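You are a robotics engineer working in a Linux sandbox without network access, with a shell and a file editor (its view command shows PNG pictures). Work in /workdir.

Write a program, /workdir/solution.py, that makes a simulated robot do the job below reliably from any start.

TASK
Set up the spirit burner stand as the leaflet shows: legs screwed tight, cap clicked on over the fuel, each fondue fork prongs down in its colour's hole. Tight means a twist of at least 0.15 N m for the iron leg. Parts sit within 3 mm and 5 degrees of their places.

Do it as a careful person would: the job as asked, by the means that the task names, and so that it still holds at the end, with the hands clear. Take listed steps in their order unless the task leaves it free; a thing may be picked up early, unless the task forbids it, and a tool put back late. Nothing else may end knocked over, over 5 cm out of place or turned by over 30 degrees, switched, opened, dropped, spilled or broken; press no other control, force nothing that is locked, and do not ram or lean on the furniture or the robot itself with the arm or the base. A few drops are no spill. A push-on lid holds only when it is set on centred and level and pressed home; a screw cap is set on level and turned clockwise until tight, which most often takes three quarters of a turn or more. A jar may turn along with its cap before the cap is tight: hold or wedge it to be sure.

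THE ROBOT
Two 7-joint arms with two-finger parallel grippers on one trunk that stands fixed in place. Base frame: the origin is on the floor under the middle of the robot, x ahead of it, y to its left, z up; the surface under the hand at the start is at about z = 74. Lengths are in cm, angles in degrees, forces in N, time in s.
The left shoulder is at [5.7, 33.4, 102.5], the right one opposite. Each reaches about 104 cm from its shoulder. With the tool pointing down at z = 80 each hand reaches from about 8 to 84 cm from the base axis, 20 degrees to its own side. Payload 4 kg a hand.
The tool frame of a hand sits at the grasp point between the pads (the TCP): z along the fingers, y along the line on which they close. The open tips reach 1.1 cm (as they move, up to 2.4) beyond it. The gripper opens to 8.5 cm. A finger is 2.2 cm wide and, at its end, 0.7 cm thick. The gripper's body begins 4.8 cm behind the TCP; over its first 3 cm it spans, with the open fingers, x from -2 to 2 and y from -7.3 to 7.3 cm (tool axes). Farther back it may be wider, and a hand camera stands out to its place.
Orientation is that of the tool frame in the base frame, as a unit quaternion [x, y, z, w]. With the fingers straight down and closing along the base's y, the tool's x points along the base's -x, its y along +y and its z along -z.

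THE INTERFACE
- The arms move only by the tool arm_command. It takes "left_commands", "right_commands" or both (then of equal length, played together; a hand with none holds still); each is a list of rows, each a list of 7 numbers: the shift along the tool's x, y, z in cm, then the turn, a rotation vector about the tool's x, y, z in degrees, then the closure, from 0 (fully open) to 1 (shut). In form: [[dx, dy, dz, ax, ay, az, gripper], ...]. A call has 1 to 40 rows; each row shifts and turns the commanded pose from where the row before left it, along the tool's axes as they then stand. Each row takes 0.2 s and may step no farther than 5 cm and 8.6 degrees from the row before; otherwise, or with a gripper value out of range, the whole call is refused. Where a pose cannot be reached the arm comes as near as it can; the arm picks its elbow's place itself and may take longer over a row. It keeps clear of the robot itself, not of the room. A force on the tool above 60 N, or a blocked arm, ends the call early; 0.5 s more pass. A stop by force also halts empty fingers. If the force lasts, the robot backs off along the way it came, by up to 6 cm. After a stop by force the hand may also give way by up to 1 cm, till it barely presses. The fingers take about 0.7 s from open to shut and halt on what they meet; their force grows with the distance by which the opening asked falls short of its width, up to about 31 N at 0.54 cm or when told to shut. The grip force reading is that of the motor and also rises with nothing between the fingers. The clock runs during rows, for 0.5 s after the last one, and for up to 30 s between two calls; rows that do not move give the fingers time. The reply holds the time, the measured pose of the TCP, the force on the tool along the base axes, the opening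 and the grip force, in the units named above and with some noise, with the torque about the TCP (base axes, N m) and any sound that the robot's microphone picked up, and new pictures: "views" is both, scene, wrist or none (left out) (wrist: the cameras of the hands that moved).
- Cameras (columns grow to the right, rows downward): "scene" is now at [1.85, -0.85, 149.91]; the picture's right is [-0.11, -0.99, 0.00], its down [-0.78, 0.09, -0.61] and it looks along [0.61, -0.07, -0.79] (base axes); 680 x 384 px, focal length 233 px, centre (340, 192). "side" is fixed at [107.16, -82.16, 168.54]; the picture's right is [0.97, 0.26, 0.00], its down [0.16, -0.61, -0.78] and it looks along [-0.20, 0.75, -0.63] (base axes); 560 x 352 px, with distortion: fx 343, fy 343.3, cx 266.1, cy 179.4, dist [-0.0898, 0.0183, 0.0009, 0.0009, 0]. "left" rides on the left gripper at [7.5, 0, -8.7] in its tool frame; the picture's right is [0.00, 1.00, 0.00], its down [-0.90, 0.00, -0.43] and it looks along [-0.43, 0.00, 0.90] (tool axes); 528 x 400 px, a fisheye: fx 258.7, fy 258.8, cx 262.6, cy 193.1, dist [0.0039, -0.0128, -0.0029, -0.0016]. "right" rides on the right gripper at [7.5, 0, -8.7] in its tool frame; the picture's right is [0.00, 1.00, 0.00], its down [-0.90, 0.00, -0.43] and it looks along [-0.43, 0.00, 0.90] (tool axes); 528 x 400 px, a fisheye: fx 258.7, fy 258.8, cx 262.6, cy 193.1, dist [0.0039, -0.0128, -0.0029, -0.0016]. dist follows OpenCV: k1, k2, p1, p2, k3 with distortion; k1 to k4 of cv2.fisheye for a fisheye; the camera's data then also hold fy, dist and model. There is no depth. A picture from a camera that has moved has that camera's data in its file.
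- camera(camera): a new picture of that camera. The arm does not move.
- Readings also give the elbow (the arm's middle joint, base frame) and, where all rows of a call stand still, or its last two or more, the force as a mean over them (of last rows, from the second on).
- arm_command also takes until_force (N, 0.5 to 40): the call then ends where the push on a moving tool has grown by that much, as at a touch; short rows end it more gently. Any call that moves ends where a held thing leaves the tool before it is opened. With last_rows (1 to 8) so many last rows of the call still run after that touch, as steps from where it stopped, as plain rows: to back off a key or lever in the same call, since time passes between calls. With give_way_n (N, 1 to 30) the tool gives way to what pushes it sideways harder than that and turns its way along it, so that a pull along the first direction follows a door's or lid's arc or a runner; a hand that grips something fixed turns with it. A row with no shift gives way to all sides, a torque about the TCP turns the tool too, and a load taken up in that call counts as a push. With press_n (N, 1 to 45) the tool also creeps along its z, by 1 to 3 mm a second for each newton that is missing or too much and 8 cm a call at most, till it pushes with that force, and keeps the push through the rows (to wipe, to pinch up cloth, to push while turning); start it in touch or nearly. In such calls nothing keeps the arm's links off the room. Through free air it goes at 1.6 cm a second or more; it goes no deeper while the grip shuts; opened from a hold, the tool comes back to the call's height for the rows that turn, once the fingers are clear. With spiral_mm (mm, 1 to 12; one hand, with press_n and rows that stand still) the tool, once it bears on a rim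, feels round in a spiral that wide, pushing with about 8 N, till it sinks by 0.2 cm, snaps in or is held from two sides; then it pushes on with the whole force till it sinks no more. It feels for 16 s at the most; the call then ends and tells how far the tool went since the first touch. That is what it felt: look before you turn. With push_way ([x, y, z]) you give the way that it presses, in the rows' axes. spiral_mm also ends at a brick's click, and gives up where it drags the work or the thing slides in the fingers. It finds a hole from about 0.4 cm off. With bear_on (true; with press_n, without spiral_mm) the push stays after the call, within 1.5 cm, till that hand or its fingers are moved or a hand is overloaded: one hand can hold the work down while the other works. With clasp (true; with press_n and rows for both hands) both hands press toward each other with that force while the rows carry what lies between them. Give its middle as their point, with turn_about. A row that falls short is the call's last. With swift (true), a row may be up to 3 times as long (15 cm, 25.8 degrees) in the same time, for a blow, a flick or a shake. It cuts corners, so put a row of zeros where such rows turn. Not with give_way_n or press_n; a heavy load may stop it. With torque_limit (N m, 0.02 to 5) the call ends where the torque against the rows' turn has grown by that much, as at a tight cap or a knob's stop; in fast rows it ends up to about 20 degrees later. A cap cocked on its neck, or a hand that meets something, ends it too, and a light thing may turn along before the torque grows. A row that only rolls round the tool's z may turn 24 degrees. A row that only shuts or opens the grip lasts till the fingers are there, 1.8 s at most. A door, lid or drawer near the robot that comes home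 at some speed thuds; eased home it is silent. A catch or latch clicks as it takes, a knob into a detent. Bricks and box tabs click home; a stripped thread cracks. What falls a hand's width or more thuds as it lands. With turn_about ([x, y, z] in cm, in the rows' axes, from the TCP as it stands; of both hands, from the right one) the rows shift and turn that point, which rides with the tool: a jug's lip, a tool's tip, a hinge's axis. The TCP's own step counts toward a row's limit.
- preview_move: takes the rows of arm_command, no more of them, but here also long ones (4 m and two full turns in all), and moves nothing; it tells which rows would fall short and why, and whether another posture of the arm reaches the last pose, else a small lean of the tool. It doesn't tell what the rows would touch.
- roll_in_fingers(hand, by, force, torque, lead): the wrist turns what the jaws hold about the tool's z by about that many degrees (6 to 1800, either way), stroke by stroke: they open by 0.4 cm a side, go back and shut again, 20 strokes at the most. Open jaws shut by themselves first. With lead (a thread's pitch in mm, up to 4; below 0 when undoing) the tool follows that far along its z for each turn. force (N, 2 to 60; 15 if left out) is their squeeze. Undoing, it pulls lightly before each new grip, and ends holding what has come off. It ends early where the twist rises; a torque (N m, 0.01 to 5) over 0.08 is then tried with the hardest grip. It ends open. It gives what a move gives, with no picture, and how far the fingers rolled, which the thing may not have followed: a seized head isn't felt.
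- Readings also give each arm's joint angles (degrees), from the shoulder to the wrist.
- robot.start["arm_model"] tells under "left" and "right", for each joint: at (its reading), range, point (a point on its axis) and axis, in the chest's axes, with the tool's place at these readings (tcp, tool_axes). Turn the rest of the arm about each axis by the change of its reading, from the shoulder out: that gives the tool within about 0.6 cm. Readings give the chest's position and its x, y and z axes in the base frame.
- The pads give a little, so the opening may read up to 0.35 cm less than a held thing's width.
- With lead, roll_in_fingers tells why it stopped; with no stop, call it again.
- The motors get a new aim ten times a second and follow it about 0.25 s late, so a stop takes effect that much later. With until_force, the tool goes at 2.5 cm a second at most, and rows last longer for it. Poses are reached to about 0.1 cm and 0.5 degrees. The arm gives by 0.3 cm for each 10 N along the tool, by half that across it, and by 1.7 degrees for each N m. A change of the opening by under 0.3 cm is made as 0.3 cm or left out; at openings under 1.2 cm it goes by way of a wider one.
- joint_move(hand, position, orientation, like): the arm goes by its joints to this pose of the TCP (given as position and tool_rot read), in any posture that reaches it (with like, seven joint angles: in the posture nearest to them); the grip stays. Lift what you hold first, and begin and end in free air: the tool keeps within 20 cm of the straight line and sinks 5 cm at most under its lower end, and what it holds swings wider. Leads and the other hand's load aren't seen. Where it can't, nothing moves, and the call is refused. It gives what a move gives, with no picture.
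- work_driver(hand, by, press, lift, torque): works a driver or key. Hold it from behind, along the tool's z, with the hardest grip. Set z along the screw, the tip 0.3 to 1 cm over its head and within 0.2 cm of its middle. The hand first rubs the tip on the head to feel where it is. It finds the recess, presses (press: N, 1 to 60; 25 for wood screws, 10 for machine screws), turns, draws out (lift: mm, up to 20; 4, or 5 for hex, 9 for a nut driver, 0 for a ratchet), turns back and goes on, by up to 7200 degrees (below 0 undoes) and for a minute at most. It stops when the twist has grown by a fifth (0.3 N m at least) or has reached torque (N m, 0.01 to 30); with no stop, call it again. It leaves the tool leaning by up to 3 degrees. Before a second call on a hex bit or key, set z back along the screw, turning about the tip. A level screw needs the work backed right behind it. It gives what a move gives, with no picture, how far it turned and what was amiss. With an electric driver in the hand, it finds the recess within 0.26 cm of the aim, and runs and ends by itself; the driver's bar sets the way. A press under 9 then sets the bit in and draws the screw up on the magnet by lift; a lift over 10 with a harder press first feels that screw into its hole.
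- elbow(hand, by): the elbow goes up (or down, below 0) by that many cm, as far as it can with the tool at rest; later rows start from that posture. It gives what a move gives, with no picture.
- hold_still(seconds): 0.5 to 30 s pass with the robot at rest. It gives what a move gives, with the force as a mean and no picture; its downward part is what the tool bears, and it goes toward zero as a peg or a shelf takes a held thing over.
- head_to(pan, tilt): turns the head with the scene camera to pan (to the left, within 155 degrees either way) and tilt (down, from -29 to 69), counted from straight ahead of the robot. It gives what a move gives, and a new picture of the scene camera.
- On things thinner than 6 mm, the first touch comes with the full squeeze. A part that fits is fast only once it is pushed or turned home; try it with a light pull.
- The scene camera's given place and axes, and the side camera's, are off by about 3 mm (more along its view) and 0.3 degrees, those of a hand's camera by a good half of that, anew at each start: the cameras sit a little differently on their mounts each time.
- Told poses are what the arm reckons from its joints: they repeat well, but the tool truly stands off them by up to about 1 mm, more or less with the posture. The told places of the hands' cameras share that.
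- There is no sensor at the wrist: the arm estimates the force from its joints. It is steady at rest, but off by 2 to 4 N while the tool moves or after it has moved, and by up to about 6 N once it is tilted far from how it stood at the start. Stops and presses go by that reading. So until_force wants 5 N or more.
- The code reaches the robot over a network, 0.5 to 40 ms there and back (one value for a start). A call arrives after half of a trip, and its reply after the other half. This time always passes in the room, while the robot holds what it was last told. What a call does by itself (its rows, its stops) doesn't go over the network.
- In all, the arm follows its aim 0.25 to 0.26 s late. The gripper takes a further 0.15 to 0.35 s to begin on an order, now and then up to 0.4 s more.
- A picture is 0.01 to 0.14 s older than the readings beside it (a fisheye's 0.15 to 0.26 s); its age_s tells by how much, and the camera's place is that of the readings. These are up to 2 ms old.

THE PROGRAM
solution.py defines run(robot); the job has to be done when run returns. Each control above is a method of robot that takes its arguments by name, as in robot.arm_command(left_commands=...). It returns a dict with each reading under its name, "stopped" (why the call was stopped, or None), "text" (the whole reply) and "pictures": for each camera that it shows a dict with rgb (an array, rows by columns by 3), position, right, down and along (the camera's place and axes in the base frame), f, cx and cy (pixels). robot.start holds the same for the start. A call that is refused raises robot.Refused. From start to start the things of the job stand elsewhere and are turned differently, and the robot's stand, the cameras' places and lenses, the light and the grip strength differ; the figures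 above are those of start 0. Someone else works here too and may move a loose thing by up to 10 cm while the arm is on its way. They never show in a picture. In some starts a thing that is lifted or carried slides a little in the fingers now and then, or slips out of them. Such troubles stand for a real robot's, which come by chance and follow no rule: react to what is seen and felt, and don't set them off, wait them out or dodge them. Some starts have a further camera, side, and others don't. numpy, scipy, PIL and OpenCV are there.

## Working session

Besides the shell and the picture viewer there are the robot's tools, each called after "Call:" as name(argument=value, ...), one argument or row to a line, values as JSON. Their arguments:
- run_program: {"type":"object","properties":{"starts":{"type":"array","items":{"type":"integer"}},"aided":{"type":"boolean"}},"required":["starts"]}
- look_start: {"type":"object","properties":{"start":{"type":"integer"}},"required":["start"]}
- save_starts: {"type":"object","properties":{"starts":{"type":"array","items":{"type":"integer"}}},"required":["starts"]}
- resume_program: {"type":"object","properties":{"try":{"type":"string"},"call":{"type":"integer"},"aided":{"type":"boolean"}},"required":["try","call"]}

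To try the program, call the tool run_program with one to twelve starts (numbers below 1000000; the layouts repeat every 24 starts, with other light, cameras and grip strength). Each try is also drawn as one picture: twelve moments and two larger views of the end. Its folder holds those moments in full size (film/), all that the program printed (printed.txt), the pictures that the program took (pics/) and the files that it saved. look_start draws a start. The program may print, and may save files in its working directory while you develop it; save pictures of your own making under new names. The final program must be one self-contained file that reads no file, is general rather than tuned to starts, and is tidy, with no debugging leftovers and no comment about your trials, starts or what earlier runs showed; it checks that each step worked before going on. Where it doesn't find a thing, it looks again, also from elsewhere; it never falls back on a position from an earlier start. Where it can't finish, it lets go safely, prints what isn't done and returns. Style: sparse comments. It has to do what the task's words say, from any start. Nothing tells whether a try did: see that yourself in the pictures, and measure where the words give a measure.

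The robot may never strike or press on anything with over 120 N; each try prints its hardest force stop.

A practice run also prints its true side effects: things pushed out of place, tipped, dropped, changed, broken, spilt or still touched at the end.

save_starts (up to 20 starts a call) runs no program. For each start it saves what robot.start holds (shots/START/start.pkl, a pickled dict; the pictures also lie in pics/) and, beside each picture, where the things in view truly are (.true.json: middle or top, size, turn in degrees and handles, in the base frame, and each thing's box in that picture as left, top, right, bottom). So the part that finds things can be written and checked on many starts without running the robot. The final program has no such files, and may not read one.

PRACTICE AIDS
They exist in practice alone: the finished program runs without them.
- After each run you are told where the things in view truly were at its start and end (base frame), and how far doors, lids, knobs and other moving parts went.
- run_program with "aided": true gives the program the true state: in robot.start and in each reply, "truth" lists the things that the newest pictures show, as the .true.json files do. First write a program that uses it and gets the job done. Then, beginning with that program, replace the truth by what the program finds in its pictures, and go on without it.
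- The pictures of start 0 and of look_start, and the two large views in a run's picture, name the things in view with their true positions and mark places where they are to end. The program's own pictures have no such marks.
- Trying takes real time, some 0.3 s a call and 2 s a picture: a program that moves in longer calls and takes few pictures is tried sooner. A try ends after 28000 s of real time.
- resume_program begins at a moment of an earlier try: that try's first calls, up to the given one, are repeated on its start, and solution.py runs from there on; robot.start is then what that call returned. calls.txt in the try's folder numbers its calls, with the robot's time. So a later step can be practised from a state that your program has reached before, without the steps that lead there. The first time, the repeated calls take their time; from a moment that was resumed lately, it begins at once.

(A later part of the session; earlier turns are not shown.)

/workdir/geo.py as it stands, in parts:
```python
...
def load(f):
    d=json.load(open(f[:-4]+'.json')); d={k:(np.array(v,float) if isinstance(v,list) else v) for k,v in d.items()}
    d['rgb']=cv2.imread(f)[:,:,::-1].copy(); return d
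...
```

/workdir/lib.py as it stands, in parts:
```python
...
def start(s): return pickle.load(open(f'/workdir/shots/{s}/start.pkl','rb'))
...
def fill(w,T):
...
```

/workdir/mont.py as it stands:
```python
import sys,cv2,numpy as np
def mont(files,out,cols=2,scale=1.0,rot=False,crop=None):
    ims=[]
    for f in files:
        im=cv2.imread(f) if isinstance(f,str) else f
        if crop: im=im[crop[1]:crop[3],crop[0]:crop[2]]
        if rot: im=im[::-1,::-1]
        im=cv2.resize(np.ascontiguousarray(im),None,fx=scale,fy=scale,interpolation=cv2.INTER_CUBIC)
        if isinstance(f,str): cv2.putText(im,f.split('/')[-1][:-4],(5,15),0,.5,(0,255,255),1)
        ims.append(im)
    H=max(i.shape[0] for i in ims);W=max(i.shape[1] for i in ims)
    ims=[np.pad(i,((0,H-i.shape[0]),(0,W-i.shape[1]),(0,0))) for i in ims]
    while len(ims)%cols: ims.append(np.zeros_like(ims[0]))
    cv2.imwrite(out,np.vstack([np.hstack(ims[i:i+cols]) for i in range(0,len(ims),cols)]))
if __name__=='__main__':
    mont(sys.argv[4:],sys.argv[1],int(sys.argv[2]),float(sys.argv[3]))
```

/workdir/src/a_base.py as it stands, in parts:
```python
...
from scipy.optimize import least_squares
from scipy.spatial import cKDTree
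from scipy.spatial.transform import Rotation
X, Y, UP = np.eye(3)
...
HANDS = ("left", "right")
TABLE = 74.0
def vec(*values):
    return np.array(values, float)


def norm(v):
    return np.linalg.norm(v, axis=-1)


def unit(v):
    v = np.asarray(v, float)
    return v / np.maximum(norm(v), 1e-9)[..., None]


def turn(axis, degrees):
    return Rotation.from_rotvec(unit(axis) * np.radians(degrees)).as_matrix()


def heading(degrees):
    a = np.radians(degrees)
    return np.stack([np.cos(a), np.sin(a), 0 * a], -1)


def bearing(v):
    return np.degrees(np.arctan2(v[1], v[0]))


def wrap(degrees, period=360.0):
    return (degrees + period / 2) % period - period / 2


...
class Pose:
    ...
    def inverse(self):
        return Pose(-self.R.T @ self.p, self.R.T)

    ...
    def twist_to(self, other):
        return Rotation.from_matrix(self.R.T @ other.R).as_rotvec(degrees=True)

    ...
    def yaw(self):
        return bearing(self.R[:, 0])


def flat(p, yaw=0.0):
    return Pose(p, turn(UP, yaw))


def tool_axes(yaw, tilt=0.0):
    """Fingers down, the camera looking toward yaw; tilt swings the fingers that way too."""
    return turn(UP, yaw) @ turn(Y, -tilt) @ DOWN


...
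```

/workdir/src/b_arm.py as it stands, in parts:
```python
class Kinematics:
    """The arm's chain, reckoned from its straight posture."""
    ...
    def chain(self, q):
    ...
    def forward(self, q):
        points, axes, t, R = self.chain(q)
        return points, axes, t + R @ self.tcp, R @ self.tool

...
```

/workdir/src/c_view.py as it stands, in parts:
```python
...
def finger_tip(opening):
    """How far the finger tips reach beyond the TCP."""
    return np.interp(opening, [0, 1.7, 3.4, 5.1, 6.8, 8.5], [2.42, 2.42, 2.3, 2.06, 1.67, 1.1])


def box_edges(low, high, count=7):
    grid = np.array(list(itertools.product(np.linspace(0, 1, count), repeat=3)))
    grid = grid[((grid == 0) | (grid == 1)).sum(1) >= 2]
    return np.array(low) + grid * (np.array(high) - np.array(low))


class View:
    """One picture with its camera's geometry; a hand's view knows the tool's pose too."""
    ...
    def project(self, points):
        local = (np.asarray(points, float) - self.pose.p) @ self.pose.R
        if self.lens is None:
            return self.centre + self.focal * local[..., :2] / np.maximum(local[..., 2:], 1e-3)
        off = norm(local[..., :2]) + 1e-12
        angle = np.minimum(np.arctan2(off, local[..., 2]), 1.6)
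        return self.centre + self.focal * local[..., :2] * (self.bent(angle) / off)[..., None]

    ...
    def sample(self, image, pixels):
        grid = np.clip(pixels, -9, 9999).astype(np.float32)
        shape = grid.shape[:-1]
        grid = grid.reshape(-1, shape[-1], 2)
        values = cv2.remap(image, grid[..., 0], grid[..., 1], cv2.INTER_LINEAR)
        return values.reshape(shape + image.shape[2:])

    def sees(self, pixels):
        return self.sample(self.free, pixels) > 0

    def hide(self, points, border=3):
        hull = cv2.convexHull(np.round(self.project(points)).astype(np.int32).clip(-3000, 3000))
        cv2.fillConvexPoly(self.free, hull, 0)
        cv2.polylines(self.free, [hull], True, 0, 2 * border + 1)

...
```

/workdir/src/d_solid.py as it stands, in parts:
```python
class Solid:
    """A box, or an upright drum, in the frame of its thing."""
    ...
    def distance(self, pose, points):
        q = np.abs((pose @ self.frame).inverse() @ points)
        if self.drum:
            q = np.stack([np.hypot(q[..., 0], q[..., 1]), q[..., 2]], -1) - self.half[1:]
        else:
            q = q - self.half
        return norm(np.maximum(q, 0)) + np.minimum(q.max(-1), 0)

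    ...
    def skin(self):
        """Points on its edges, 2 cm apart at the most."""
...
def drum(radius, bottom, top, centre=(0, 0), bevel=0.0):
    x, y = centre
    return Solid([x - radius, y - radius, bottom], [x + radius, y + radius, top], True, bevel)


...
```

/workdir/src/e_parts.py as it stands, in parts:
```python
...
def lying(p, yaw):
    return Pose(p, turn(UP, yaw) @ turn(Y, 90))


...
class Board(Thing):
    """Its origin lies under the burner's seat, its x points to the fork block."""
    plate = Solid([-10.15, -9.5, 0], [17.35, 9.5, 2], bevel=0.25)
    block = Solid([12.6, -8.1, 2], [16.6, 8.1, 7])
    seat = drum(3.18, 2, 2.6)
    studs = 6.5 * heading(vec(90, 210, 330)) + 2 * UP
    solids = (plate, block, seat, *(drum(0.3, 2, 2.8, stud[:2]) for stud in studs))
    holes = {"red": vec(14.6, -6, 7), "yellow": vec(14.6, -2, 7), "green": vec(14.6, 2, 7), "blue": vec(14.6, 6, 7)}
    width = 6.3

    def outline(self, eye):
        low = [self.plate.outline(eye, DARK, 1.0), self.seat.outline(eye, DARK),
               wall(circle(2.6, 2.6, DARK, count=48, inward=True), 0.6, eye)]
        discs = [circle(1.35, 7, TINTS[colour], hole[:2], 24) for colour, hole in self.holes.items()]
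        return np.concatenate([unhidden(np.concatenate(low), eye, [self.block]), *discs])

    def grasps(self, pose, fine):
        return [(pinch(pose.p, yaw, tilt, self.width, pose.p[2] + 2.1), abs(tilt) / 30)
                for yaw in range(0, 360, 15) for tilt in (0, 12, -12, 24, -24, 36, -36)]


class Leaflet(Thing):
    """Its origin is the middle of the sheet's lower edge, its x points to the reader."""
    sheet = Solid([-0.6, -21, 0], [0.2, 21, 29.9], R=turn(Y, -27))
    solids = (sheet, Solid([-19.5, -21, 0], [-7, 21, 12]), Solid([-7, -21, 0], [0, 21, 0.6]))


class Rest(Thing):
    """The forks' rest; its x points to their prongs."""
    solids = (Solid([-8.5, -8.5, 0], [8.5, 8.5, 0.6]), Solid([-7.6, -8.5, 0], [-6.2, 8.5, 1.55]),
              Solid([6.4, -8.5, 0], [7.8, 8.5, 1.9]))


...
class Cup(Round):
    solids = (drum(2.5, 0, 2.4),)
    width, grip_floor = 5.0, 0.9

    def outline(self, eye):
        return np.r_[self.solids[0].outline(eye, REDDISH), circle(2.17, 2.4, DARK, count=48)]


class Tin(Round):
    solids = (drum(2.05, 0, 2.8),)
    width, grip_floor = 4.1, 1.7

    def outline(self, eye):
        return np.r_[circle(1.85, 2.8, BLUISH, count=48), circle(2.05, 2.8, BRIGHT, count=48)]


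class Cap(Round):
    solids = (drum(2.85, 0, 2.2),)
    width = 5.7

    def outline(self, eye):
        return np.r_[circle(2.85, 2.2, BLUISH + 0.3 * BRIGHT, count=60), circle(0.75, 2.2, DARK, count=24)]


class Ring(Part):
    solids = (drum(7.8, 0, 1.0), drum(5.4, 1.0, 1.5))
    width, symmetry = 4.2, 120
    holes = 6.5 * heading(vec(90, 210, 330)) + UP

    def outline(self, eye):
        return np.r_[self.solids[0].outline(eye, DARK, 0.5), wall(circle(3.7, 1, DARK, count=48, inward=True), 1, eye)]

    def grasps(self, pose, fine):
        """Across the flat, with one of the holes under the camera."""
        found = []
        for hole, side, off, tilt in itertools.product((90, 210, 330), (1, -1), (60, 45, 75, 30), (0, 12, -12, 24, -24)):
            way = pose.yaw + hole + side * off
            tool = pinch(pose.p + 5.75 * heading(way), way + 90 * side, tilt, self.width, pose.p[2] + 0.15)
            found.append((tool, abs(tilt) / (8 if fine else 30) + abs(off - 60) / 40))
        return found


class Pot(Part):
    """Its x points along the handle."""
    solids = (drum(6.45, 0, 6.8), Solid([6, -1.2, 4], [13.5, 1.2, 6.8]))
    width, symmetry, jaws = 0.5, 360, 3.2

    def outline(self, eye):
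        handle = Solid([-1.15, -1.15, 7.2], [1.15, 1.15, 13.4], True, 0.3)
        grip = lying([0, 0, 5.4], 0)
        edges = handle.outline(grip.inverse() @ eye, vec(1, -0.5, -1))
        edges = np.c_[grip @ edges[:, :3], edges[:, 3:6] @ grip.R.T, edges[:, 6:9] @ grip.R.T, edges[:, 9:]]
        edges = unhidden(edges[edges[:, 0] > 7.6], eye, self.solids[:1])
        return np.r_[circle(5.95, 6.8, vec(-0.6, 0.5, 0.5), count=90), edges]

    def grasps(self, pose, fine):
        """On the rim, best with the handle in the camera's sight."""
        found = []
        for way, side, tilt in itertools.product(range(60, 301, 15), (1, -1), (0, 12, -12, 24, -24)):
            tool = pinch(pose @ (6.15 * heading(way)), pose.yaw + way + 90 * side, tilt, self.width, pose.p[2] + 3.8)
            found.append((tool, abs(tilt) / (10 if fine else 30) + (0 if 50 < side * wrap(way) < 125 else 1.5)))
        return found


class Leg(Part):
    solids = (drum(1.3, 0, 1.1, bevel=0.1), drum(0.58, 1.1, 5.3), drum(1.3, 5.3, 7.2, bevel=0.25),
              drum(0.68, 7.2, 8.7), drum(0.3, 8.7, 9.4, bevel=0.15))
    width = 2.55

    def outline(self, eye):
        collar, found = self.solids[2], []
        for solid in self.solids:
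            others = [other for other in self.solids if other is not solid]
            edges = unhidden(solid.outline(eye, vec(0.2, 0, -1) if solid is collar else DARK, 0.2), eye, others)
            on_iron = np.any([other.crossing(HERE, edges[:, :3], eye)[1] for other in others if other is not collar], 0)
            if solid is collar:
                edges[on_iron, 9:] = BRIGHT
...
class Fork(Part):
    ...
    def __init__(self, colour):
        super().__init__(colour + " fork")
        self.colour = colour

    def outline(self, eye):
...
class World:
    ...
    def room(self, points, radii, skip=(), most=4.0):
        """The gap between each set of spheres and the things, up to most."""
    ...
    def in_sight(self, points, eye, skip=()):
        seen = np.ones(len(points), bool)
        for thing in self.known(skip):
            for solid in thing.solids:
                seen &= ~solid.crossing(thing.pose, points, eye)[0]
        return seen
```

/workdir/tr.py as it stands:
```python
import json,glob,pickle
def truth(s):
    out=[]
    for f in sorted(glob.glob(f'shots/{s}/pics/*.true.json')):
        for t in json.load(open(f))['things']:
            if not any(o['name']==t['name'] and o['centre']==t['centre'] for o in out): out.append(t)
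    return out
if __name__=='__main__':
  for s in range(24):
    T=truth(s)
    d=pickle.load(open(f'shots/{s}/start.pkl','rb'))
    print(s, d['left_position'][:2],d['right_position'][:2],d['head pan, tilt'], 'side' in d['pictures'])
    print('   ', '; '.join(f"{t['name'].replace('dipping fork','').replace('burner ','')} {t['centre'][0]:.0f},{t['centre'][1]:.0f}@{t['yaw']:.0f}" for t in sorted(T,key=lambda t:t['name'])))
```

```bash
cd /workdir; cat > src/f_plan.py <<'E'


SWIVELS = (-30, -5, -55, -80, 20)
TRUNK = (Solid([-25, -17, 0], [9, 17, 165]), drum(7, 0, 109, (6, 33.3)), drum(7, 0, 109, (6, -33.3)))
PALM = np.array([(0, y, -6.8, 2.3) for y in (-1, 1)]
                + [(x, y, -10.4, 3.3) for x in (-2.7, 1.3) for y in (-1.6, 1.6)]
                + [(x, 0, -10.4, 2.9) for x in (5.5, 8)]
                + [(x, y, -15.2, 3.5) for x in (2, 5) for y in (-2.2, 2.2)]
                + [(0, 0, -15, 5), (0, 0, -19.5, 5.2), (0, 0, -24, 5.5)])
ROUGH_HAND = np.array([(0, 0, -3, 6.5), (2, 0, -12, 9), (0, 0, -22, 7)])


def hand_spheres(opening, load=None):
    """Rows of x, y, z and radius in the tool frame: both fingers, the palm and what is held."""
    half, tip = opening / 2, finger_tip(opening)
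    finger = np.array([(x, half + 0.38, tip - z, 0.38) for x in (-0.85, 0, 0.85) for z in (0.28, 1.4, 2.7)]
                      + [(0, half + 0.8, tip - 1.7, 0.7), (0, half + 0.9, tip - 3.1, 0.8),
                         (-0.8, half + 1, tip - 4.8, 1.3), (0.8, half + 1, tip - 4.8, 1.3),
                         (0, half + 2, tip - 5.2, 1.5), (0, half / 2 + 3.3, -6.3, 2.1)])
    held = np.zeros((0, 4)) if load is None else np.c_[load.in_tool @ load.part.skin, 0 * load.part.skin[:, 0]]
    return np.concatenate([finger, finger * [1, -1, 1, 1], PALM, held])


def carried(spheres, p, R):
    return p[..., None, :] + spheres[:, :3] @ np.swapaxes(R, -1, -2)


class Load:
    def __init__(self, part, in_tool):
        self.part, self.in_tool = part, in_tool


class Planner:
    """Finds postures and ways for one arm among the things and past the other arm."""

    def __init__(self, hand, chain, world):
        self.chain, self.world = chain, world
        self.side = 1 if hand == "left" else -1
        p, R = vec(34, 56 * self.side, 107), tool_axes(100 * self.side)
        self.parked = chain.inverse(p[None], R[None], -30, False)[0][0]

    def pose(self, q):
        _, _, p, R = self.chain.forward(q[None])
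        return Pose(p[0], R[0])

    def links(self, q):
        """Spheres along the upper arm, forearm and hand, and the tool's pose."""
        joints, _, p, R = self.chain.forward(q)
        shoulder, elbow, wrist = (joints[:, None, j] for j in (1, 3, 5))
        upper = shoulder + (elbow - shoulder) * vec(0.3, 0.55, 0.8, 1)[:, None]
        fore = elbow + (wrist - elbow) * vec(0.25, 0.5, 0.75, 1)[:, None]
        radii = np.r_[8, 8, 8, 8.5, 7, 7, 7, 7.5, ROUGH_HAND[:, 3]]
        return np.concatenate([upper, fore, carried(ROUGH_HAND, p, R)], 1), radii, p, R

    def arm_room(self, q, others):
        points, radii, p, R = self.links(q)
        gap = self.world.room(points[:, 2:8], radii[2:8])
        for solid in TRUNK:
            gap = np.minimum(gap, (solid.distance(HERE, points[:, 5:]) - radii[5:]).min(1))
        gap = np.minimum(gap, (points[:, :8, 2] - radii[:8]).min(1) - TABLE - 4)
        own = norm(points[:, 8:, None] - points[:, None, :2]) - radii[8:, None] - radii[:2]
        other = norm(points[:, :, None] - others[:, :3]) - radii[:, None] - others[:, 3]
        return np.min([gap, own.min((1, 2)), other.min((1, 2)) - 1], 0), p, R

    def hand_room(self, p, R, spheres, skip):
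        points = carried(spheres, p, R)
        return self.world.room(points, spheres[:, 3], skip), (points[..., 2] - spheres[:, 3]).min(-1) - TABLE

    def postures(self, runs, hands, others, near, skip=()):
        """The cost and the first joint angles of the best posture that lasts through each run of poses.

        Hands gives, for each pose of a run, the hand's spheres and the room that they need.
        """
        p, R = (np.array([[getattr(pose, key) for pose in run] for run in runs]) for key in "pR")
        cost, best = np.full(len(runs), np.inf), np.zeros((len(runs), 7))
        span = norm(p + R @ self.chain.wrist_in_tool - self.chain.points[1])
        live = np.flatnonzero(((span > 25) & (span < 72.7)).all(1))
        tight = np.zeros(len(runs))
        for i, (spheres, need) in enumerate(hands):
            gap, height = self.hand_room(p[live, i], R[live, i], spheres, skip)
            tight[live] = np.maximum(tight[live], 0.6 / (0.3 + np.maximum(gap - need, 0)))
            live = live[(gap >= need) & (height > -0.05)]
        for swivel, flip in itertools.product(SWIVELS if len(live) else (), (False, True)):
            q, exact = self.chain.inverse(p[live].reshape(-1, 3), R[live].reshape(-1, 3, 3), swivel, flip)
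            q, exact = q.reshape(len(live), -1, 7), exact.reshape(len(live), -1).all(1)
            margin, bend = self.chain.margin(q).min((1, 2)), np.abs(q[..., 5]).min(1)
            good = np.flatnonzero(exact & (margin > 3) & (bend > 12) & (np.ptp(q, axis=1).max(1) < 45))
            if not len(good):
                continue
            gap = self.arm_room(q[good].reshape(-1, 7), others)[0].reshape(len(good), -1).min(1)
            price = (12 / margin[good] + 12 / bend[good] + abs(swivel + 30) / 60 + 0.4 * flip + tight[live[good]]
                     + joint_distance(q[good, 0], near) / 200 + np.where(gap > 0.5, 1 / (0.5 + np.abs(gap)), np.inf))
            better = price < cost[live[good]]
            cost[live[good[better]]], best[live[good[better]]] = price[better], q[good[better], 0]
        return cost, best

    def route(self, start, goal, spheres, others, load, rng):
        """Joint angles to pass through, by a lazily checked roadmap; None if there is no way."""
        skip = [load.part] if load else []
        level = load and isinstance(load.part, (Round, Ring, Pot))

        def measures(q):
            arm_gap, p, R = self.arm_room(q, others)
            gap, height = self.hand_room(p, R, spheres, skip)
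            lean = np.degrees(np.arccos(np.clip((R @ load.in_tool.z)[:, 2], -1, 1))) if level else 0 * gap
            return np.c_[gap, arm_gap, height, -lean], p

        at_ends, ends = measures(np.array([start, goal]))
        wanted = vec(2.0, 1.0, 3.0 if load else 9.0, min(at_ends[:, 3]) - 6)

        def free(q):
            if not len(q):
                return np.zeros(0, bool)
            found, p = measures(q)
            ramps = at_ends - 0.3 + vec(0.15, 0.1, 0.4, 0)*norm(p[:, None] - ends)[..., None] + vec(0, 0, 0, 99)
            return (found >= np.minimum(wanted, ramps.min(1))).all(1)

        nodes, verdict = np.array([start, goal]), {}
        for count in (0, 150, 400, 800):
            if count:
                extra = self.scatter(start, goal, count, rng)
                nodes = np.r_[nodes, extra[free(extra)]]
            length = joint_distance(nodes[:, None], nodes)
            length = 12 + length + length ** 2 / 300
            for (i, j), good in verdict.items():
                length[i, j] = length[j, i] = length[i, j] if good else np.inf
            for _ in range(150):
                before = dijkstra(length, indices=1, return_predecessors=True)[1]
                if before[0] < 0:
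                    break
                way = [0]
                while way[-1] != 1:
                    way.append(before[way[-1]])
                for i, j in zip(way, way[1:]):
                    if (i, j) not in verdict:
                        steps = int(joint_distance(nodes[i], nodes[j]) / 1.5) + 3
                        verdict[i, j] = free(np.linspace(nodes[i], nodes[j], steps)).all()
                    if not verdict[i, j]:
                        length[i, j] = length[j, i] = np.inf
                        break
                else:
                    return nodes[way[1:]]
        return None

    def scatter(self, start, goal, count, rng):
        """Postures above and around the straight way between two."""
        a, b = self.pose(start), self.pose(goal)
        part = np.clip(rng.uniform(-0.3, 1.3, count), 0, 1)
        wild = (rng.random(count) < 0.6) * rng.random(count)
        p = a.p + part[:, None] * (b.p - a.p) + wild[:, None] * rng.normal(0, 14, (count, 3)) * [1, 1, 0]
        p[:, 2] = np.minimum(p[:, 2] + 34 * rng.random(count) ** 2, 120)
        R = a.R @ Rotation.from_rotvec(part[:, None] * a.twist_to(b), degrees=True).as_matrix()
        R = Rotation.from_rotvec((wild * rng.uniform(-4, 4, count))[:, None] * UP).as_matrix() @ R
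        swivel = start[2] + part * (goal[2] - start[2]) + wild * rng.normal(0, 25, count)
        q, exact = self.chain.inverse(p, R, swivel, np.where(rng.random(count) < part, goal[5], start[5]) < 0)
        return q[exact & (self.chain.margin(q).min(1) > 3) & (np.abs(q[:, 5]) > 8) & (np.abs(p[:, 1]) < 64)]


def joint_distance(a, b):
    return norm((a - b) * [1, 1, 0.6, 0.8, 0.5, 0.6, 0.35])
E
sed -i 's/^from scipy.spatial import cKDTree/from scipy.sparse.csgraph import dijkstra/' src/a_base.py
cat > t3.py <<'E'
from lib import *
# colour statistics from the start pictures
rows={}
def feats(v,table):
    n=np.log((v.rgb+10)/(table+10));return np.dstack([n[...,0]-n[...,1],n[...,2]-n[...,1],n.mean(2)]).astype(np.float32)
g=np.stack(np.meshgrid(np.arange(30,90,1.5),np.arange(-50,50,1.5),[74.]),-1).reshape(-1,3)
tabs=[]
for s in range(64):
    st=start(s);w=fill(World(),truth(s))
    ch=Pose(st['chest position'],np.array(st['chest axes']).T)
    P={h:Planner(h,Kinematics(st['arm_model'][h],ch),w) for h in HANDS}
    for cam in ('scene','left','right'):
        v=View(st['pictures'][cam],opening=8.5)
        for h in HANDS:
            if h==cam: continue
            pts,r,_,_=P[h].links(np.array([st[h+'_joint angles']]))
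            for c,rr in zip(pts[0],r):
                if (c-v.pose.p)@v.pose.z>rr: v.hide(c+(rr+1.5)*unit(box_edges([-1]*3,[1]*3,3)))
        px=v.project(g);ok=v.sees(px)&(w.room(g[:,None],0.,[w.leaflet])>2)&w.in_sight(g,v.pose.p)
        table=np.median(v.sample(v.rgb,px)[ok],0);tabs.append(table);F=feats(v,table)
        def add(k,t,pts):
            if t is not None and t.pose is None: return
            Q=np.array(pts,float) if t is None else t.pose@np.array(pts,float);px=v.project(Q);ok=v.sees(px)&w.in_sight(Q,v.pose.p,[t])
            if ok.any(): rows.setdefault((k,cam=='scene'),[]).append(v.sample(F,px)[ok])
        ring=lambda r,z,n=12: r*heading(np.arange(n)*360/n)+z*UP
        add('table',None,g[ok][::7])
        add('cup',w.cup,np.r_[ring(1.8,2.4),ring(.8,2.4,5)]);add('tin',w.tin,ring(1.,2.8));add('cap',w.cap,ring(2.2,2.2))
        add('ring',w.ring,ring(5.8,1.2));add('cream',w.pot,ring(3.5,6.8));add('orange',w.pot,[[x,0,5.6] for x in (9,10,11,12)])
        add('cork',w.board,ring(5,2));add('block',w.board,[[14.6,y,7] for y in (-4,0,4)])
        for c,hp in Board.holes.items(): add('d'+c,w.board,hp+ring(.9,0,6))
        for f in w.forks: add(f.colour,f,[[0,0,z] for z in range(14,22)])
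        for l in w.legs: add('brass',l,[[0,0,6.25]]);add('foot',l,[[0,0,.7]]);add('shaft',l,[[0,0,3.3],[0,0,8.2]])
        add('rest',w.rest,[[x,y,.6] for x in (-3,0,3) for y in (-4.2,0,4.2)])
        add('base',w.leaflet,[[x,y,.3] for x in (-17,-12) for y in (-18,-8,0,8,18)])
print(np.percentile(tabs,[0,5,50,95,100],axis=0))
for k in sorted(rows):
    a=np.concatenate(rows[k]);p=np.percentile(a,[7,50,93],axis=0)
    print(f'{k[0]:8s}{"head" if k[1] else "hand"} {len(a):5d}',*[f'[{p[0,i]:5.2f} {p[1,i]:5.2f} {p[2,i]:5.2f}]' for i in range(3)])
E
python t3.py
```

```text
[[163.031 134.328  93.77 ]
 [179.575 148.429 111.966]
 [216.561 180.343 144.894]
 [253.232 225.82  178.77 ]
 [254.25  253.109 224.838]]
base    hand   357 [-0.13 -0.10  0.04] [ 0.00  0.12  0.15] [-0.70 -0.13  0.13]
base    head   280 [-0.13 -0.12 -0.07] [ 0.10  0.13  0.16] [-0.39 -0.03  0.15]
block   hand   285 [-0.16 -0.11 -0.05] [-0.06 -0.00  0.15] [ 0.10  0.17  0.23]
block   head   186 [-0.21 -0.10 -0.00] [-0.24 -0.03  0.16] [-0.09  0.19  0.28]
blue    hand   924 [-0.50 -0.37 -0.19] [ 0.46  0.61  0.68] [-0.95 -0.51 -0.31]
blue    head   337 [-0.41 -0.32 -0.09] [ 0.27  0.58  0.66] [-0.86 -0.47 -0.24]
brass   hand   322 [-0.06  0.06  0.21] [-0.75 -0.38 -0.07] [-1.31 -0.42  0.08]
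brass   head   154 [-0.04  0.12  0.25] [-0.92 -0.46 -0.08] [-1.77 -0.70  0.02]
cap     hand  1212 [-0.15 -0.08 -0.01] [ 0.08  0.16  0.22] [-0.40 -0.12  0.15]
cap     head   548 [-0.14 -0.08 -0.03] [ 0.07  0.15  0.21] [-0.55 -0.19  0.08]
cork    hand  1334 [ 0.07  0.12  0.20] [-0.10 -0.03  0.03] [-0.62 -0.46 -0.33]
cork    head   766 [ 0.04  0.11  0.15] [-0.08 -0.02  0.06] [-0.64 -0.43 -0.29]
cream   hand   794 [-0.10 -0.07  0.00] [-0.02  0.03  0.08] [-0.22 -0.04  0.13]
cream   head   356 [-0.11 -0.09 -0.06] [ 0.00  0.05  0.09] [-0.19  0.00  0.16]
cup     hand  1661 [-0.02  0.54  1.01] [-0.68 -0.30  0.05] [-1.98 -1.16  0.06]
cup     head   800 [ 0.10  0.43  1.02] [-0.57 -0.22  0.01] [-1.97 -0.88 -0.08]
dblue   hand   605 [-0.45 -0.33 -0.16] [ 0.30  0.56  0.66] [-0.49 -0.29 -0.06]
dblue   head   375 [-0.40 -0.24 -0.09] [ 0.11  0.45  0.70] [-0.75 -0.27  0.23]
dgreen  hand   589 [-0.66 -0.53 -0.27] [-0.34 -0.25 -0.11] [-0.58 -0.33 -0.08]
dgreen  head   375 [-0.74 -0.41 -0.14] [-0.55 -0.21 -0.03] [-1.04 -0.27  0.19]
dred    hand   559 [ 0.13  0.58  0.77] [-0.05  0.07  0.13] [-0.64 -0.36 -0.03]
dred    head   373 [-0.03  0.44  0.85] [-0.15 -0.00  0.10] [-0.91 -0.30  0.21]
dyellow hand   548 [-0.13 -0.07  0.01] [-0.79 -0.47 -0.11] [-0.39 -0.02  0.07]
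dyellow head   375 [-0.14 -0.03  0.06] [-1.05 -0.36 -0.09] [-0.75  0.05  0.19]
foot    hand   312 [-0.13 -0.02  0.11] [-0.02  0.17  0.25] [-1.71 -1.30 -0.08]
foot    head   153 [-0.08  0.02  0.25] [-0.18  0.02  0.20] [-2.17 -1.51 -0.06]
green   hand   936 [-0.71 -0.59 -0.39] [-0.46 -0.32 -0.22] [-1.05 -0.57 -0.33]
green   head   351 [-0.63 -0.52 -0.25] [-0.43 -0.30 -0.22] [-0.95 -0.51 -0.30]
orange  hand   298 [ 0.09  0.34  0.45] [-0.59 -0.37 -0.05] [-0.54 -0.29  0.02]
orange  head   125 [ 0.08  0.34  0.43] [-0.50 -0.35 -0.06] [-0.38 -0.21  0.06]
red     hand   893 [ 0.51  0.75  0.88] [-0.11  0.06  0.15] [-1.04 -0.56 -0.28]
red     head   478 [ 0.32  0.63  0.81] [-0.17 -0.02  0.08] [-0.95 -0.52 -0.27]
rest    hand   586 [-0.04  0.03  0.08] [-0.17 -0.13 -0.07] [-0.39 -0.06  0.05]
rest    head   412 [ 0.00  0.03  0.08] [-0.19 -0.14 -0.12] [-0.38 -0.07  0.06]
ring    hand  1123 [-0.15 -0.11  0.05] [ 0.14  0.23  0.27] [-1.77 -1.39 -0.79]
ring    head   486 [-0.16 -0.13 -0.05] [ 0.18  0.23  0.28] [-1.77 -1.21 -0.93]
shaft   hand   639 [-0.11 -0.01  0.13] [-0.12  0.10  0.22] [-1.68 -1.20 -0.09]
shaft   head   311 [-0.03  0.05  0.21] [-0.41 -0.04  0.07] [-1.93 -1.04 -0.01]
table   hand 22316 [-0.06 -0.00  0.06] [-0.05 -0.00  0.04] [-0.27 -0.00  0.11]
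table   head 11441 [-0.04  0.00  0.05] [-0.06 -0.00  0.04] [-0.29 -0.00  0.13]
tin     hand  1095 [-0.86 -0.67 -0.35] [ 0.26  0.39  0.43] [-0.30 -0.14  0.12]
tin     head   408 [-0.89 -0.73 -0.32] [ 0.27  0.40  0.45] [-0.38 -0.20  0.07]
yellow  hand   923 [-0.07  0.03  0.15] [-1.10 -0.73 -0.42] [-0.83 -0.23 -0.03]
yellow  head   437 [-0.03  0.04  0.10] [-0.88 -0.64 -0.42] [-0.62 -0.19 -0.01]
```

```bash
cd /workdir; cat > src/c_wpaint.py <<'E'


# Ranges of log(red / green), log(blue / green) and log brightness, all relative to the table top.
PAINTS = {
    "wood": ((-0.07, 0.07), (-0.07, 0.05), (-0.5, 0.3)),
    "ground": ((-0.08, 0.2), (-0.2, 0.06), (-0.65, 0.3)),
    "cork": ((0.07, 0.22), (-0.11, 0.05), (-0.9, -0.28)),
    "pine": ((-0.03, 0.09), (-0.24, -0.12), (-0.5, 0.15)),
    "copper": ((0.28, 1.3), (-0.9, -0.08), (-2.4, -0.2)),
    "gel": ((-1.2, -0.35), (0.18, 0.48), (-0.7, 0.3)),
    "grey": ((-0.22, -0.04), (0.1, 0.3), (-0.75, 0.4)),
    "iron": ((-0.25, 0.2), (-0.3, 0.35), (-3.5, -0.85)),
    "brass": ((-0.06, 0.3), (-1.3, -0.27), (-1.4, 0.15)),
    "orange": ((0.2, 0.6), (-0.8, -0.18), (-0.9, 0.15)),
    "cream": ((-0.14, -0.03), (-0.03, 0.1), (-0.5, 0.35)),
    "red": ((0.38, 1.2), (-0.12, 0.2), (-1.3, 0.0)),
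    "yellow": ((-0.15, 0.15), (-1.4, -0.35), (-0.8, 0.25)),
    "green": ((-0.9, -0.28), (-0.6, -0.12), (-1.3, 0.05)),
    "blue": ((-0.55, -0.15), (0.4, 0.85), (-1.2, 0.05)),
}


def patch(paint, points, normals=(0, 0, 0)):
    """Points of one paint; with normals they count only where they face the eye."""
    points = np.array(points, float).reshape(-1, 3)
    return paint, points, np.broadcast_to(np.array(normals, float), points.shape)


def around(radius, z, count=12, centre=(0, 0)):
    return vec(*centre, z) + radius * heading(np.arange(count) * 360 / count)


def lattice(xs, ys, zs):
    return np.stack(np.meshgrid(xs, ys, zs), -1).reshape(-1, 3).astype(float)


class Painted:
    """A view as maps of how well each pixel matches each paint."""

    def __init__(self, view, table_colour):
        self.view, self.maps = view, {}
        logs = np.log((view.rgb + 10) / (table_colour + 10)).astype(np.float32)
        self.shades = (logs[..., 0] - logs[..., 1], logs[..., 2] - logs[..., 1], logs.mean(2))

    def map(self, paint):
        if paint not in self.maps:
            off = sum((np.maximum(np.maximum(low - shade, shade - high), 0) / soft) ** 2
                      for shade, (low, high), soft in zip(self.shades, PAINTS[paint], (0.06, 0.06, 0.2)))
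            self.maps[paint] = np.exp(-off).astype(np.float32)
        return self.maps[paint]

    def match(self, patches, stance, spots):
        """How well the patches agree with the picture at each spot: rows of x, y and yaw."""
        R = Rotation.from_rotvec(spots[:, 2:] * UP, degrees=True).as_matrix() @ stance.R
        p = np.c_[spots[:, :2], 0 * spots[:, 0]] + stance.p[2] * UP
        p += Rotation.from_rotvec(spots[:, 2:] * UP, degrees=True).apply(stance.p * [1, 1, 0])
        product = np.ones(len(spots))
        for paint, points, normals in patches:
            points = p[:, None] + points @ R.transpose(0, 2, 1)
            faces = ((self.view.pose.p - points) * (normals @ R.transpose(0, 2, 1))).sum(-1) >= 0
            pixels = self.view.project(points)
            seen = faces & self.view.sees(pixels)
            hits = (self.view.sample(self.map(paint), pixels) * seen).sum(1)
            product *= (hits + 0.3 * (faces & ~seen).sum(1) + 0.01) / (faces.sum(1) + 0.5)
        return product ** (1 / len(patches))

    def search(self, look, low, high, count=1):
        """The best matches within the corners low and high, as pairs of a score and a pose."""
        stance = Pose(-look.pivot * [1, 1, 0]) @ look.stance
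        step = max(look.step, np.sqrt(np.prod(high - low) / 30000))
        spots = lattice(np.arange(low[0], high[0], step), np.arange(low[1], high[1], step), [0])
        score = self.match(look.keys, stance, spots)
        spots = spots[[i for i in np.argsort(-score)[:500] if score[i] > 0.35]]
        if not len(spots):
            return []
        yaws = np.arange(0, look.period, look.turn)
        spots = (spots[:, None] + yaws[:, None] * UP).reshape(-1, 3)
        patches, found = look.keys + look.patches, []
        score = self.match(patches, stance, spots)
        for _ in range(count + 2):
            best = spots[np.argmax(score)]
            score[norm(spots[:, :2] - best[:2]) < 2.5] = 0
            for scale in (0.4, 0.2):
                near = np.arange(-3, 4) * scale
                trials = best + lattice(near * step, near * step, near * look.turn * (len(yaws) > 1))
                fine = self.match(patches, stance, trials)
                best = np.average(trials, 0, np.exp((fine - fine.max()) * 80))
            found.append((fine.max(), flat([*best[:2], 0], best[2]) @ stance))
        return sorted(found, key=lambda pair: -pair[0])


class Look:
    """How a thing is painted in one stance; the keys look the same at any yaw about the pivot."""

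    def __init__(self, keys, patches=(), stance=flat([0, 0, TABLE]), pivot=(0, 0, 0), period=360, turn=10, step=0.6):
        self.keys, self.patches, self.stance = list(keys), list(patches), stance
        self.pivot = stance @ pivot
        self.period, self.turn, self.step = period if patches else turn, turn, step
E
python - <<'E'
s=open('/workdir/src/e_parts.py').read()
def after(anchor,text):
    global s
    assert s.count(anchor)==1,anchor
    s=s.replace(anchor,anchor+text)
after('''    width = 6.3
''','''    looks = [Look([patch("red", around(0.9, 7, 6, holes["red"][:2]))],
                  [*(patch(colour, around(0.9, 7, 6, hole[:2])) for colour, hole in list(holes.items())[1:]),
                   patch("cork", lattice([-9.2, -5, 0, 5], [-8.6, 8.6], [2])),
                   patch("wood", np.r_[lattice([-9, -4, 1, 6], [-11.8, 11.8], [1]), lattice([-12.4], [-8, 0, 8], [1])])],
                  pivot=holes["red"], turn=6)]
''')
after('''Solid([-7, -21, 0], [0, 21, 0.6]))
''','''    face = lattice([0], np.linspace(-19.5, 19.5, 7), [1.5, 8, 15, 22, 28]) @ turn(Y, -27).T
    looks = [Look([patch("grey", around(3, 0, 6, (-9.5, 0)))],
                  [patch("grey", face), patch("grey", lattice([-18, -12, -6], np.linspace(-19.5, 19.5, 5), [0.3])),
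                   patch("ground", lattice([2, 4], np.linspace(-19, 19, 7), [0])),
                   patch("ground", np.r_[lattice([-17, -12, -7], [-23, 23], [0]), lattice([-21], [-15, 0, 15], [0])], -X),
                   patch("ground", lattice([0], [-23, 23], [1, 3, 5]) @ turn(Y, -27).T, X)],
                  pivot=(-9.5, 0, 0), turn=8, step=2.5)]
''')
after('''Solid([6.4, -8.5, 0], [7.8, 8.5, 1.9]))
''','''    looks = [Look([patch("pine", np.r_[around(3, 0.6, 8), around(6, 0.6)])],
                  [patch("pine", lattice([-7, -3.5, 0, 3.5, 7], [-8, -4.2, 0, 4.2, 8], [0.6])),
                   patch("wood", np.r_[lattice([-10, 10], [-8, -4.2, 0, 4.2, 8], [0.3]),
                                       lattice([-8, -4, 0, 4, 8], [-10, 10], [0.3])])], period=90, step=1.0)]
''')
after('''    width, grip_floor = 5.0, 0.9
''','''    looks = [Look([patch("copper", np.r_[around(2, 2.4), around(1, 2.4, 6)]), patch("ground", around(4.3, 1.2, 16))])]
''')
after('''    width, grip_floor = 4.1, 1.7
''','''    looks = [Look([patch("gel", np.r_[around(1.4, 2.8), around(0.6, 2.8, 4)]), patch("ground", around(4, 2, 16))])]
''')
after('''    width = 5.7
''','''    looks = [Look([patch("grey", around(2.3, 2.2, 16)), patch("ground", around(4.4, 1.4, 16))])]
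''')
after('''    holes = 6.5 * heading(vec(90, 210, 330)) + UP
''','''    looks = [Look([patch("iron", np.r_[around(7.2, 1, 24), around(4.5, 1, 16)]), patch("ground", around(2.3, 0.5)),
                   patch("ground", around(9, 0.5, 24))], step=1.0)]
''')
after('''    width, symmetry, jaws = 0.5, 360, 3.2
''','''    looks = [Look([patch("orange", around(6.25, 6.8, 24)), patch("cream", np.r_[around(5, 6.8), around(2.5, 6.8, 6)]),
                   patch("orange", around(6.3, 4, 24), around(1, -0.25, 24))],
                  [patch("orange", lattice([9, 10, 11, 12, 13], [-0.6, 0.6], [5.4]))], turn=8, step=0.8)]
''')
after('''    width = 2.55
''','''    looks = [Look([patch("brass", around(0.6, 6.25, 4))],
                  [patch("iron", lattice([0], [-0.7, 0, 0.7], [0.6])), patch("iron", lattice([0], [0], [2, 3, 4.2, 8.2])),
                   patch("ground", np.r_[lattice([0], [-2, 2], [2.6, 3.8, 9]), lattice([0], [0], [-1.8, 10.8])])],
                  lying([0, 0, TABLE + 1.3], 0), (0, 0, 6.25)),
             Look([patch("brass", around(1, 6.8, 8)), patch("iron", around(0.8, 0.8, 6)),
                   patch("iron", lattice([0], [0], [2, 3, 4, 8.2, 8.8])), patch("ground", around(3.2, 0, 12))])]
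''')
after('''        self.colour = colour
''','''        self.looks = [Look([patch(colour, [0, 0, 17.5])],
                           [patch(colour, lattice([0], [0], np.linspace(13.4, 21.6, 9))),
                            patch("ground", np.r_[lattice([0], [-1.5, 1.5], [14, 17.5, 21]), lattice([0], [0], [23.2])])],
                           lying([0, 0, TABLE + 2.1], 0), (0, 0, 17.5), 180, 6, 0.5)]
''')
open('/workdir/src/e_parts.py','w').write(s)
E
cat > t3.py <<'E'
from lib import *
g=lattice(np.arange(30,90,1.5),np.arange(-50,50,1.5),[74.])
res={};ims=[]
t0=time.time()
for s in range(int(sys.argv[1]),int(sys.argv[2])):
    st=start(s);W=fill(World(),truth(s));w=World()
    ch=Pose(st['chest position'],np.array(st['chest axes']).T)
    P={h:Planner(h,Kinematics(st['arm_model'][h],ch),w) for h in HANDS}
    v=View(st['pictures']['scene'])
    for h in HANDS:
        pts,r,_,_=P[h].links(np.array([st[h+'_joint angles']]))
        for c,rr in zip(pts[0],r):
            if (c-v.pose.p)@v.pose.z>rr: v.hide(c+(rr)*unit(box_edges([-1]*3,[1]*3,3)),1)
    px=v.project(g);table=np.median(v.sample(v.rgb,px)[v.sees(px)],0);pv=Painted(v,table)
    for t in [w.leaflet,w.board,w.pot,w.ring,w.rest,*w.forks,w.cup,w.tin,w.cap,w.legs[0]]:
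        n=3 if t in w.legs else 1
        F=sorted([f for l in t.looks for f in pv.search(l,vec(18,-72),vec(115 if t is w.leaflet else 100,72),n)],key=lambda f:-f[0])
        TT=[x for x in W.things if x.name.split()[0]==t.name.split()[0] and (x.name==t.name or n==3) and x.pose is not None]
        mid=vec(0,0,17.5) if t in w.forks else t.middle
        if t is w.leaflet and not TT: print(s,'leaflet',[(round(f[0],2),f[1].p[:2].round(0),round(f[1].yaw)) for f in F[:2]])
        for x in TT:
            vis=v.sees(v.project(x.pose@x.skin)).mean()
            m=[f for f in F if norm(f[1]@mid-x.pose@mid)<(5 if t is w.leaflet else 2.5)]
            if vis>.85: res.setdefault(t.name,[]).append((s,m[0][0],norm(m[0][1]@mid-x.pose@mid),abs(wrap(bearing(m[0][1].R@[1,0,1])-bearing(x.pose.R@[1,0,1]),t.looks[0].period))) if m else (s,0,0,0))
        bad=[f for f in F if all(norm(f[1]@mid-x.pose@mid)>5 for x in TT)]
        if TT and bad: res.setdefault(t.name+' FALSE',[]).append((s,bad[0][0],*bad[0][1].p[:2]))
        for f in F[:n]:
            if f[0]>.5 and t not in (w.rest,):
                for so in (t.solids if t is not w.board else [t.block]): v.hide(f[1]@so.skin(),0)
print(time.time()-t0)
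for k,a in res.items():
    a=np.array(a)
    if 'FALSE' in k: i=np.argsort(-a[:,1])[:3];print('   ',k,a[i].round(2).tolist())
    else: i=np.argsort(a[:,1])[:4];print(k,len(a),'low',a[i,:2].round(2).tolist(),'med',np.median(a[:,1:],0),'max',a[:,2:].max(0))
E
python t3.py 0 48
```

```text
0 leaflet [(np.float64(0.48), array([90., 10.]), 179), (np.float64(0.48), array([89., 10.]), 179)]
3 leaflet [(np.float64(0.47), array([86.,  5.]), 179), (np.float64(0.47), array([86.,  5.]), 179)]
4 leaflet [(np.float64(0.46), array([83.,  0.]), -160), (np.float64(0.46), array([84.,  0.]), -161)]
8 leaflet [(np.float64(0.42), array([ 58., -52.]), 89), (np.float64(0.41), array([81.,  0.]), -150)]
10 leaflet [(np.float64(0.44), array([99.,  1.]), -84), (np.float64(0.43), array([88., -2.]), -144)]
11 leaflet [(np.float64(0.47), array([85., 12.]), -169), (np.float64(0.47), array([84., 12.]), -168)]
14 leaflet [(np.float64(0.43), array([ 51., -51.]), 89), (np.float64(0.43), array([ 49., -51.]), 89)]
15 leaflet [(np.float64(0.45), array([ 62., -53.]), 89), (np.float64(0.44), array([ 59., -53.]), 89)]
16 leaflet [(np.float64(0.47), array([83.,  1.]), -176), (np.float64(0.47), array([82.,  2.]), -176)]
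18 leaflet [(np.float64(0.47), array([90., -2.]), -170), (np.float64(0.47), array([90., -1.]), -177)]
20 leaflet [(np.float64(0.47), array([85., -6.]), 178), (np.float64(0.47), array([83., -7.]), -170)]
21 leaflet [(np.float64(0.43), array([109., -23.]), -93), (np.float64(0.42), array([ 88., -12.]), -144)]
22 leaflet [(np.float64(0.43), array([80., -1.]), -150), (np.float64(0.43), array([84., -1.]), -154)]
23 leaflet [(np.float64(0.43), array([ 46., -53.]), 87), (np.float64(0.42), array([82., -5.]), -144)]
24 leaflet [(np.float64(0.46), array([ 52., -47.]), 89), (np.float64(0.46), array([ 52., -47.]), 88)]
27 leaflet [(np.float64(0.44), array([ 58., -52.]), 89), (np.float64(0.43), array([ 57., -52.]), 89)]
28 leaflet [(np.float64(0.42), array([ 61., -52.]), 89), (np.float64(0.42), array([98., -5.]), -104)]
32 leaflet [(np.float64(0.46), array([ 56., -52.]), 89), (np.float64(0.45), array([ 60., -52.]), 89)]
34 leaflet [(np.float64(0.41), array([82., -7.]), -138), (np.float64(0.41), array([83., -3.]), -139)]
35 leaflet [(np.float64(0.42), array([79., 24.]), 116), (np.float64(0.42), array([79., 24.]), 114)]
38 leaflet [(np.float64(0.44), array([ 64., -52.]), 89), (np.float64(0.44), array([ 65., -52.]), 89)]
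39 leaflet [(np.float64(0.46), array([83., -0.]), -155), (np.float64(0.46), array([84.,  0.]), -159)]
40 leaflet [(np.float64(0.45), array([84., -4.]), -159), (np.float64(0.44), array([83., -5.]), -153)]
42 leaflet [(np.float64(0.46), array([89., -4.]), -156), (np.float64(0.46), array([90., -4.]), -159)]
44 leaflet [(np.float64(0.43), array([ 82., -12.]), -146), (np.float64(0.43), array([ 81., -12.]), -146)]
45 leaflet [(np.float64(0.45), array([90., -5.]), -156), (np.float64(0.45), array([90., -5.]), -157)]
46 leaflet [(np.float64(0.47), array([84.,  3.]), -177), (np.float64(0.47), array([85.,  4.]), 178)]
47 leaflet [(np.float64(0.44), array([ 60., -53.]), 88), (np.float64(0.44), array([ 58., -52.]), 88)]
44.514214515686035
board 48 low [[7.0, 0.0], [41.0, 0.0], [30.0, 0.59], [29.0, 0.72]] med [0.874 0.572 0.417] max [1.369 1.228]
    board FALSE [[27.0, 0.63, 57.12, -13.58], [2.0, 0.6, 57.65, 26.53], [31.0, 0.59, 58.96, 14.24]]
pot ring 29 low [[20.0, 0.87], [22.0, 0.9], [7.0, 0.91], [25.0, 0.91]] med [0.971 0.436 3.   ] max [0.792 4.   ]
    pot ring FALSE [[19.0, 0.72, 49.48, -72.52], [34.0, 0.72, 65.31, 71.54], [37.0, 0.69, 49.02, -72.56]]
fork rest 27 low [[22.0, 0.65], [23.0, 0.69], [38.0, 0.69], [34.0, 0.7]] med [0.725 1.084 1.45 ] max [ 2.224 21.776]
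red fork 42 low [[44.0, 0.78], [30.0, 0.79], [38.0, 0.82], [13.0, 0.82]] med [0.841 0.601 0.586] max [1.643 4.482]
yellow fork 38 low [[30.0, 0.67], [34.0, 0.78], [5.0, 0.8], [27.0, 0.82]] med [0.841 0.629 1.043] max [1.688 9.6  ]
green fork 32 low [[41.0, 0.72], [22.0, 0.77], [34.0, 0.78], [0.0, 0.78]] med [0.842 0.601 0.86 ] max [1.271 2.865]
burner cup 37 low [[14.0, 0.0], [32.0, 0.49], [8.0, 0.52], [38.0, 0.6]] med [0.926 0.654 3.   ] max [2.357 5.   ]
    fuel tin FALSE [[2.0, 0.53, 46.26, 2.68], [7.0, 0.53, 53.03, 8.68], [6.0, 0.53, 51.97, -2.05]]
    burner cap FALSE [[1.0, 0.92, 24.61, 8.25], [31.0, 0.91, 28.89, 4.85], [32.0, 0.89, 72.99, 7.8]]
leg 1 120 low [[5.0, 0.0], [12.0, 0.0], [21.0, 0.0], [14.0, 0.0]] med [0.799 0.628 5.29 ] max [ 1.917 88.463]
    leg 1 FALSE [[2.0, 0.77, 18.14, 25.29], [12.0, 0.76, 12.16, 33.55], [29.0, 0.75, 23.32, 25.17]]
leaflet 20 low [[7.0, 0.0], [17.0, 0.0], [33.0, 0.0], [30.0, 0.45]] med [0.475 0.614 0.224] max [  2.335 179.366]
    leaflet FALSE [[7.0, 0.47, 47.75, 43.32], [33.0, 0.47, 57.75, 53.02], [17.0, 0.47, 48.01, 46.95]]
caquelon 21 low [[47.0, 0.56], [30.0, 0.62], [12.0, 0.63], [36.0, 0.7]] med [0.758 0.612 2.288] max [1.451 5.953]
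    red fork FALSE [[7.0, 0.48, 67.06, -3.4], [6.0, 0.46, 54.29, -18.49], [1.0, 0.43, 67.25, 13.34]]
    yellow fork FALSE [[13.0, 0.79, 61.35, 10.09], [7.0, 0.62, 61.81, 2.92], [6.0, 0.61, 60.17, 6.78]]
    blue fork FALSE [[41.0, 0.52, 81.23, -0.15], [33.0, 0.45, 32.21, 8.33], [12.0, 0.42, 64.67, 14.97]]
fuel tin 28 low [[34.0, 0.81], [32.0, 0.83], [3.0, 0.85], [28.0, 0.86]] med [0.949 0.514 2.   ] max [1.373 5.   ]
burner cap 35 low [[42.0, 0.88], [25.0, 0.94], [35.0, 0.95], [41.0, 0.95]] med [0.97  0.554 2.   ] max [1.325 5.   ]
blue fork 26 low [[31.0, 0.75], [22.0, 0.78], [14.0, 0.82], [13.0, 0.83]] med [0.84  0.733 1.231] max [1.217 2.671]
    burner cup FALSE [[23.0, 0.83, 75.53, 44.74], [27.0, 0.82, 75.49, 43.16], [39.0, 0.78, 71.46, 47.14]]
    fork rest FALSE [[34.0, 0.73, 58.16, -23.14], [27.0, 0.69, 57.52, -20.6], [7.0, 0.6, 94.75, -10.86]]
    green fork FALSE [[7.0, 0.46, 63.93, 17.14]]
    caquelon FALSE [[9.0, 0.5, 53.36, -34.69], [13.0, 0.49, 47.84, -32.87], [19.0, 0.48, 56.9, -36.13]]
```

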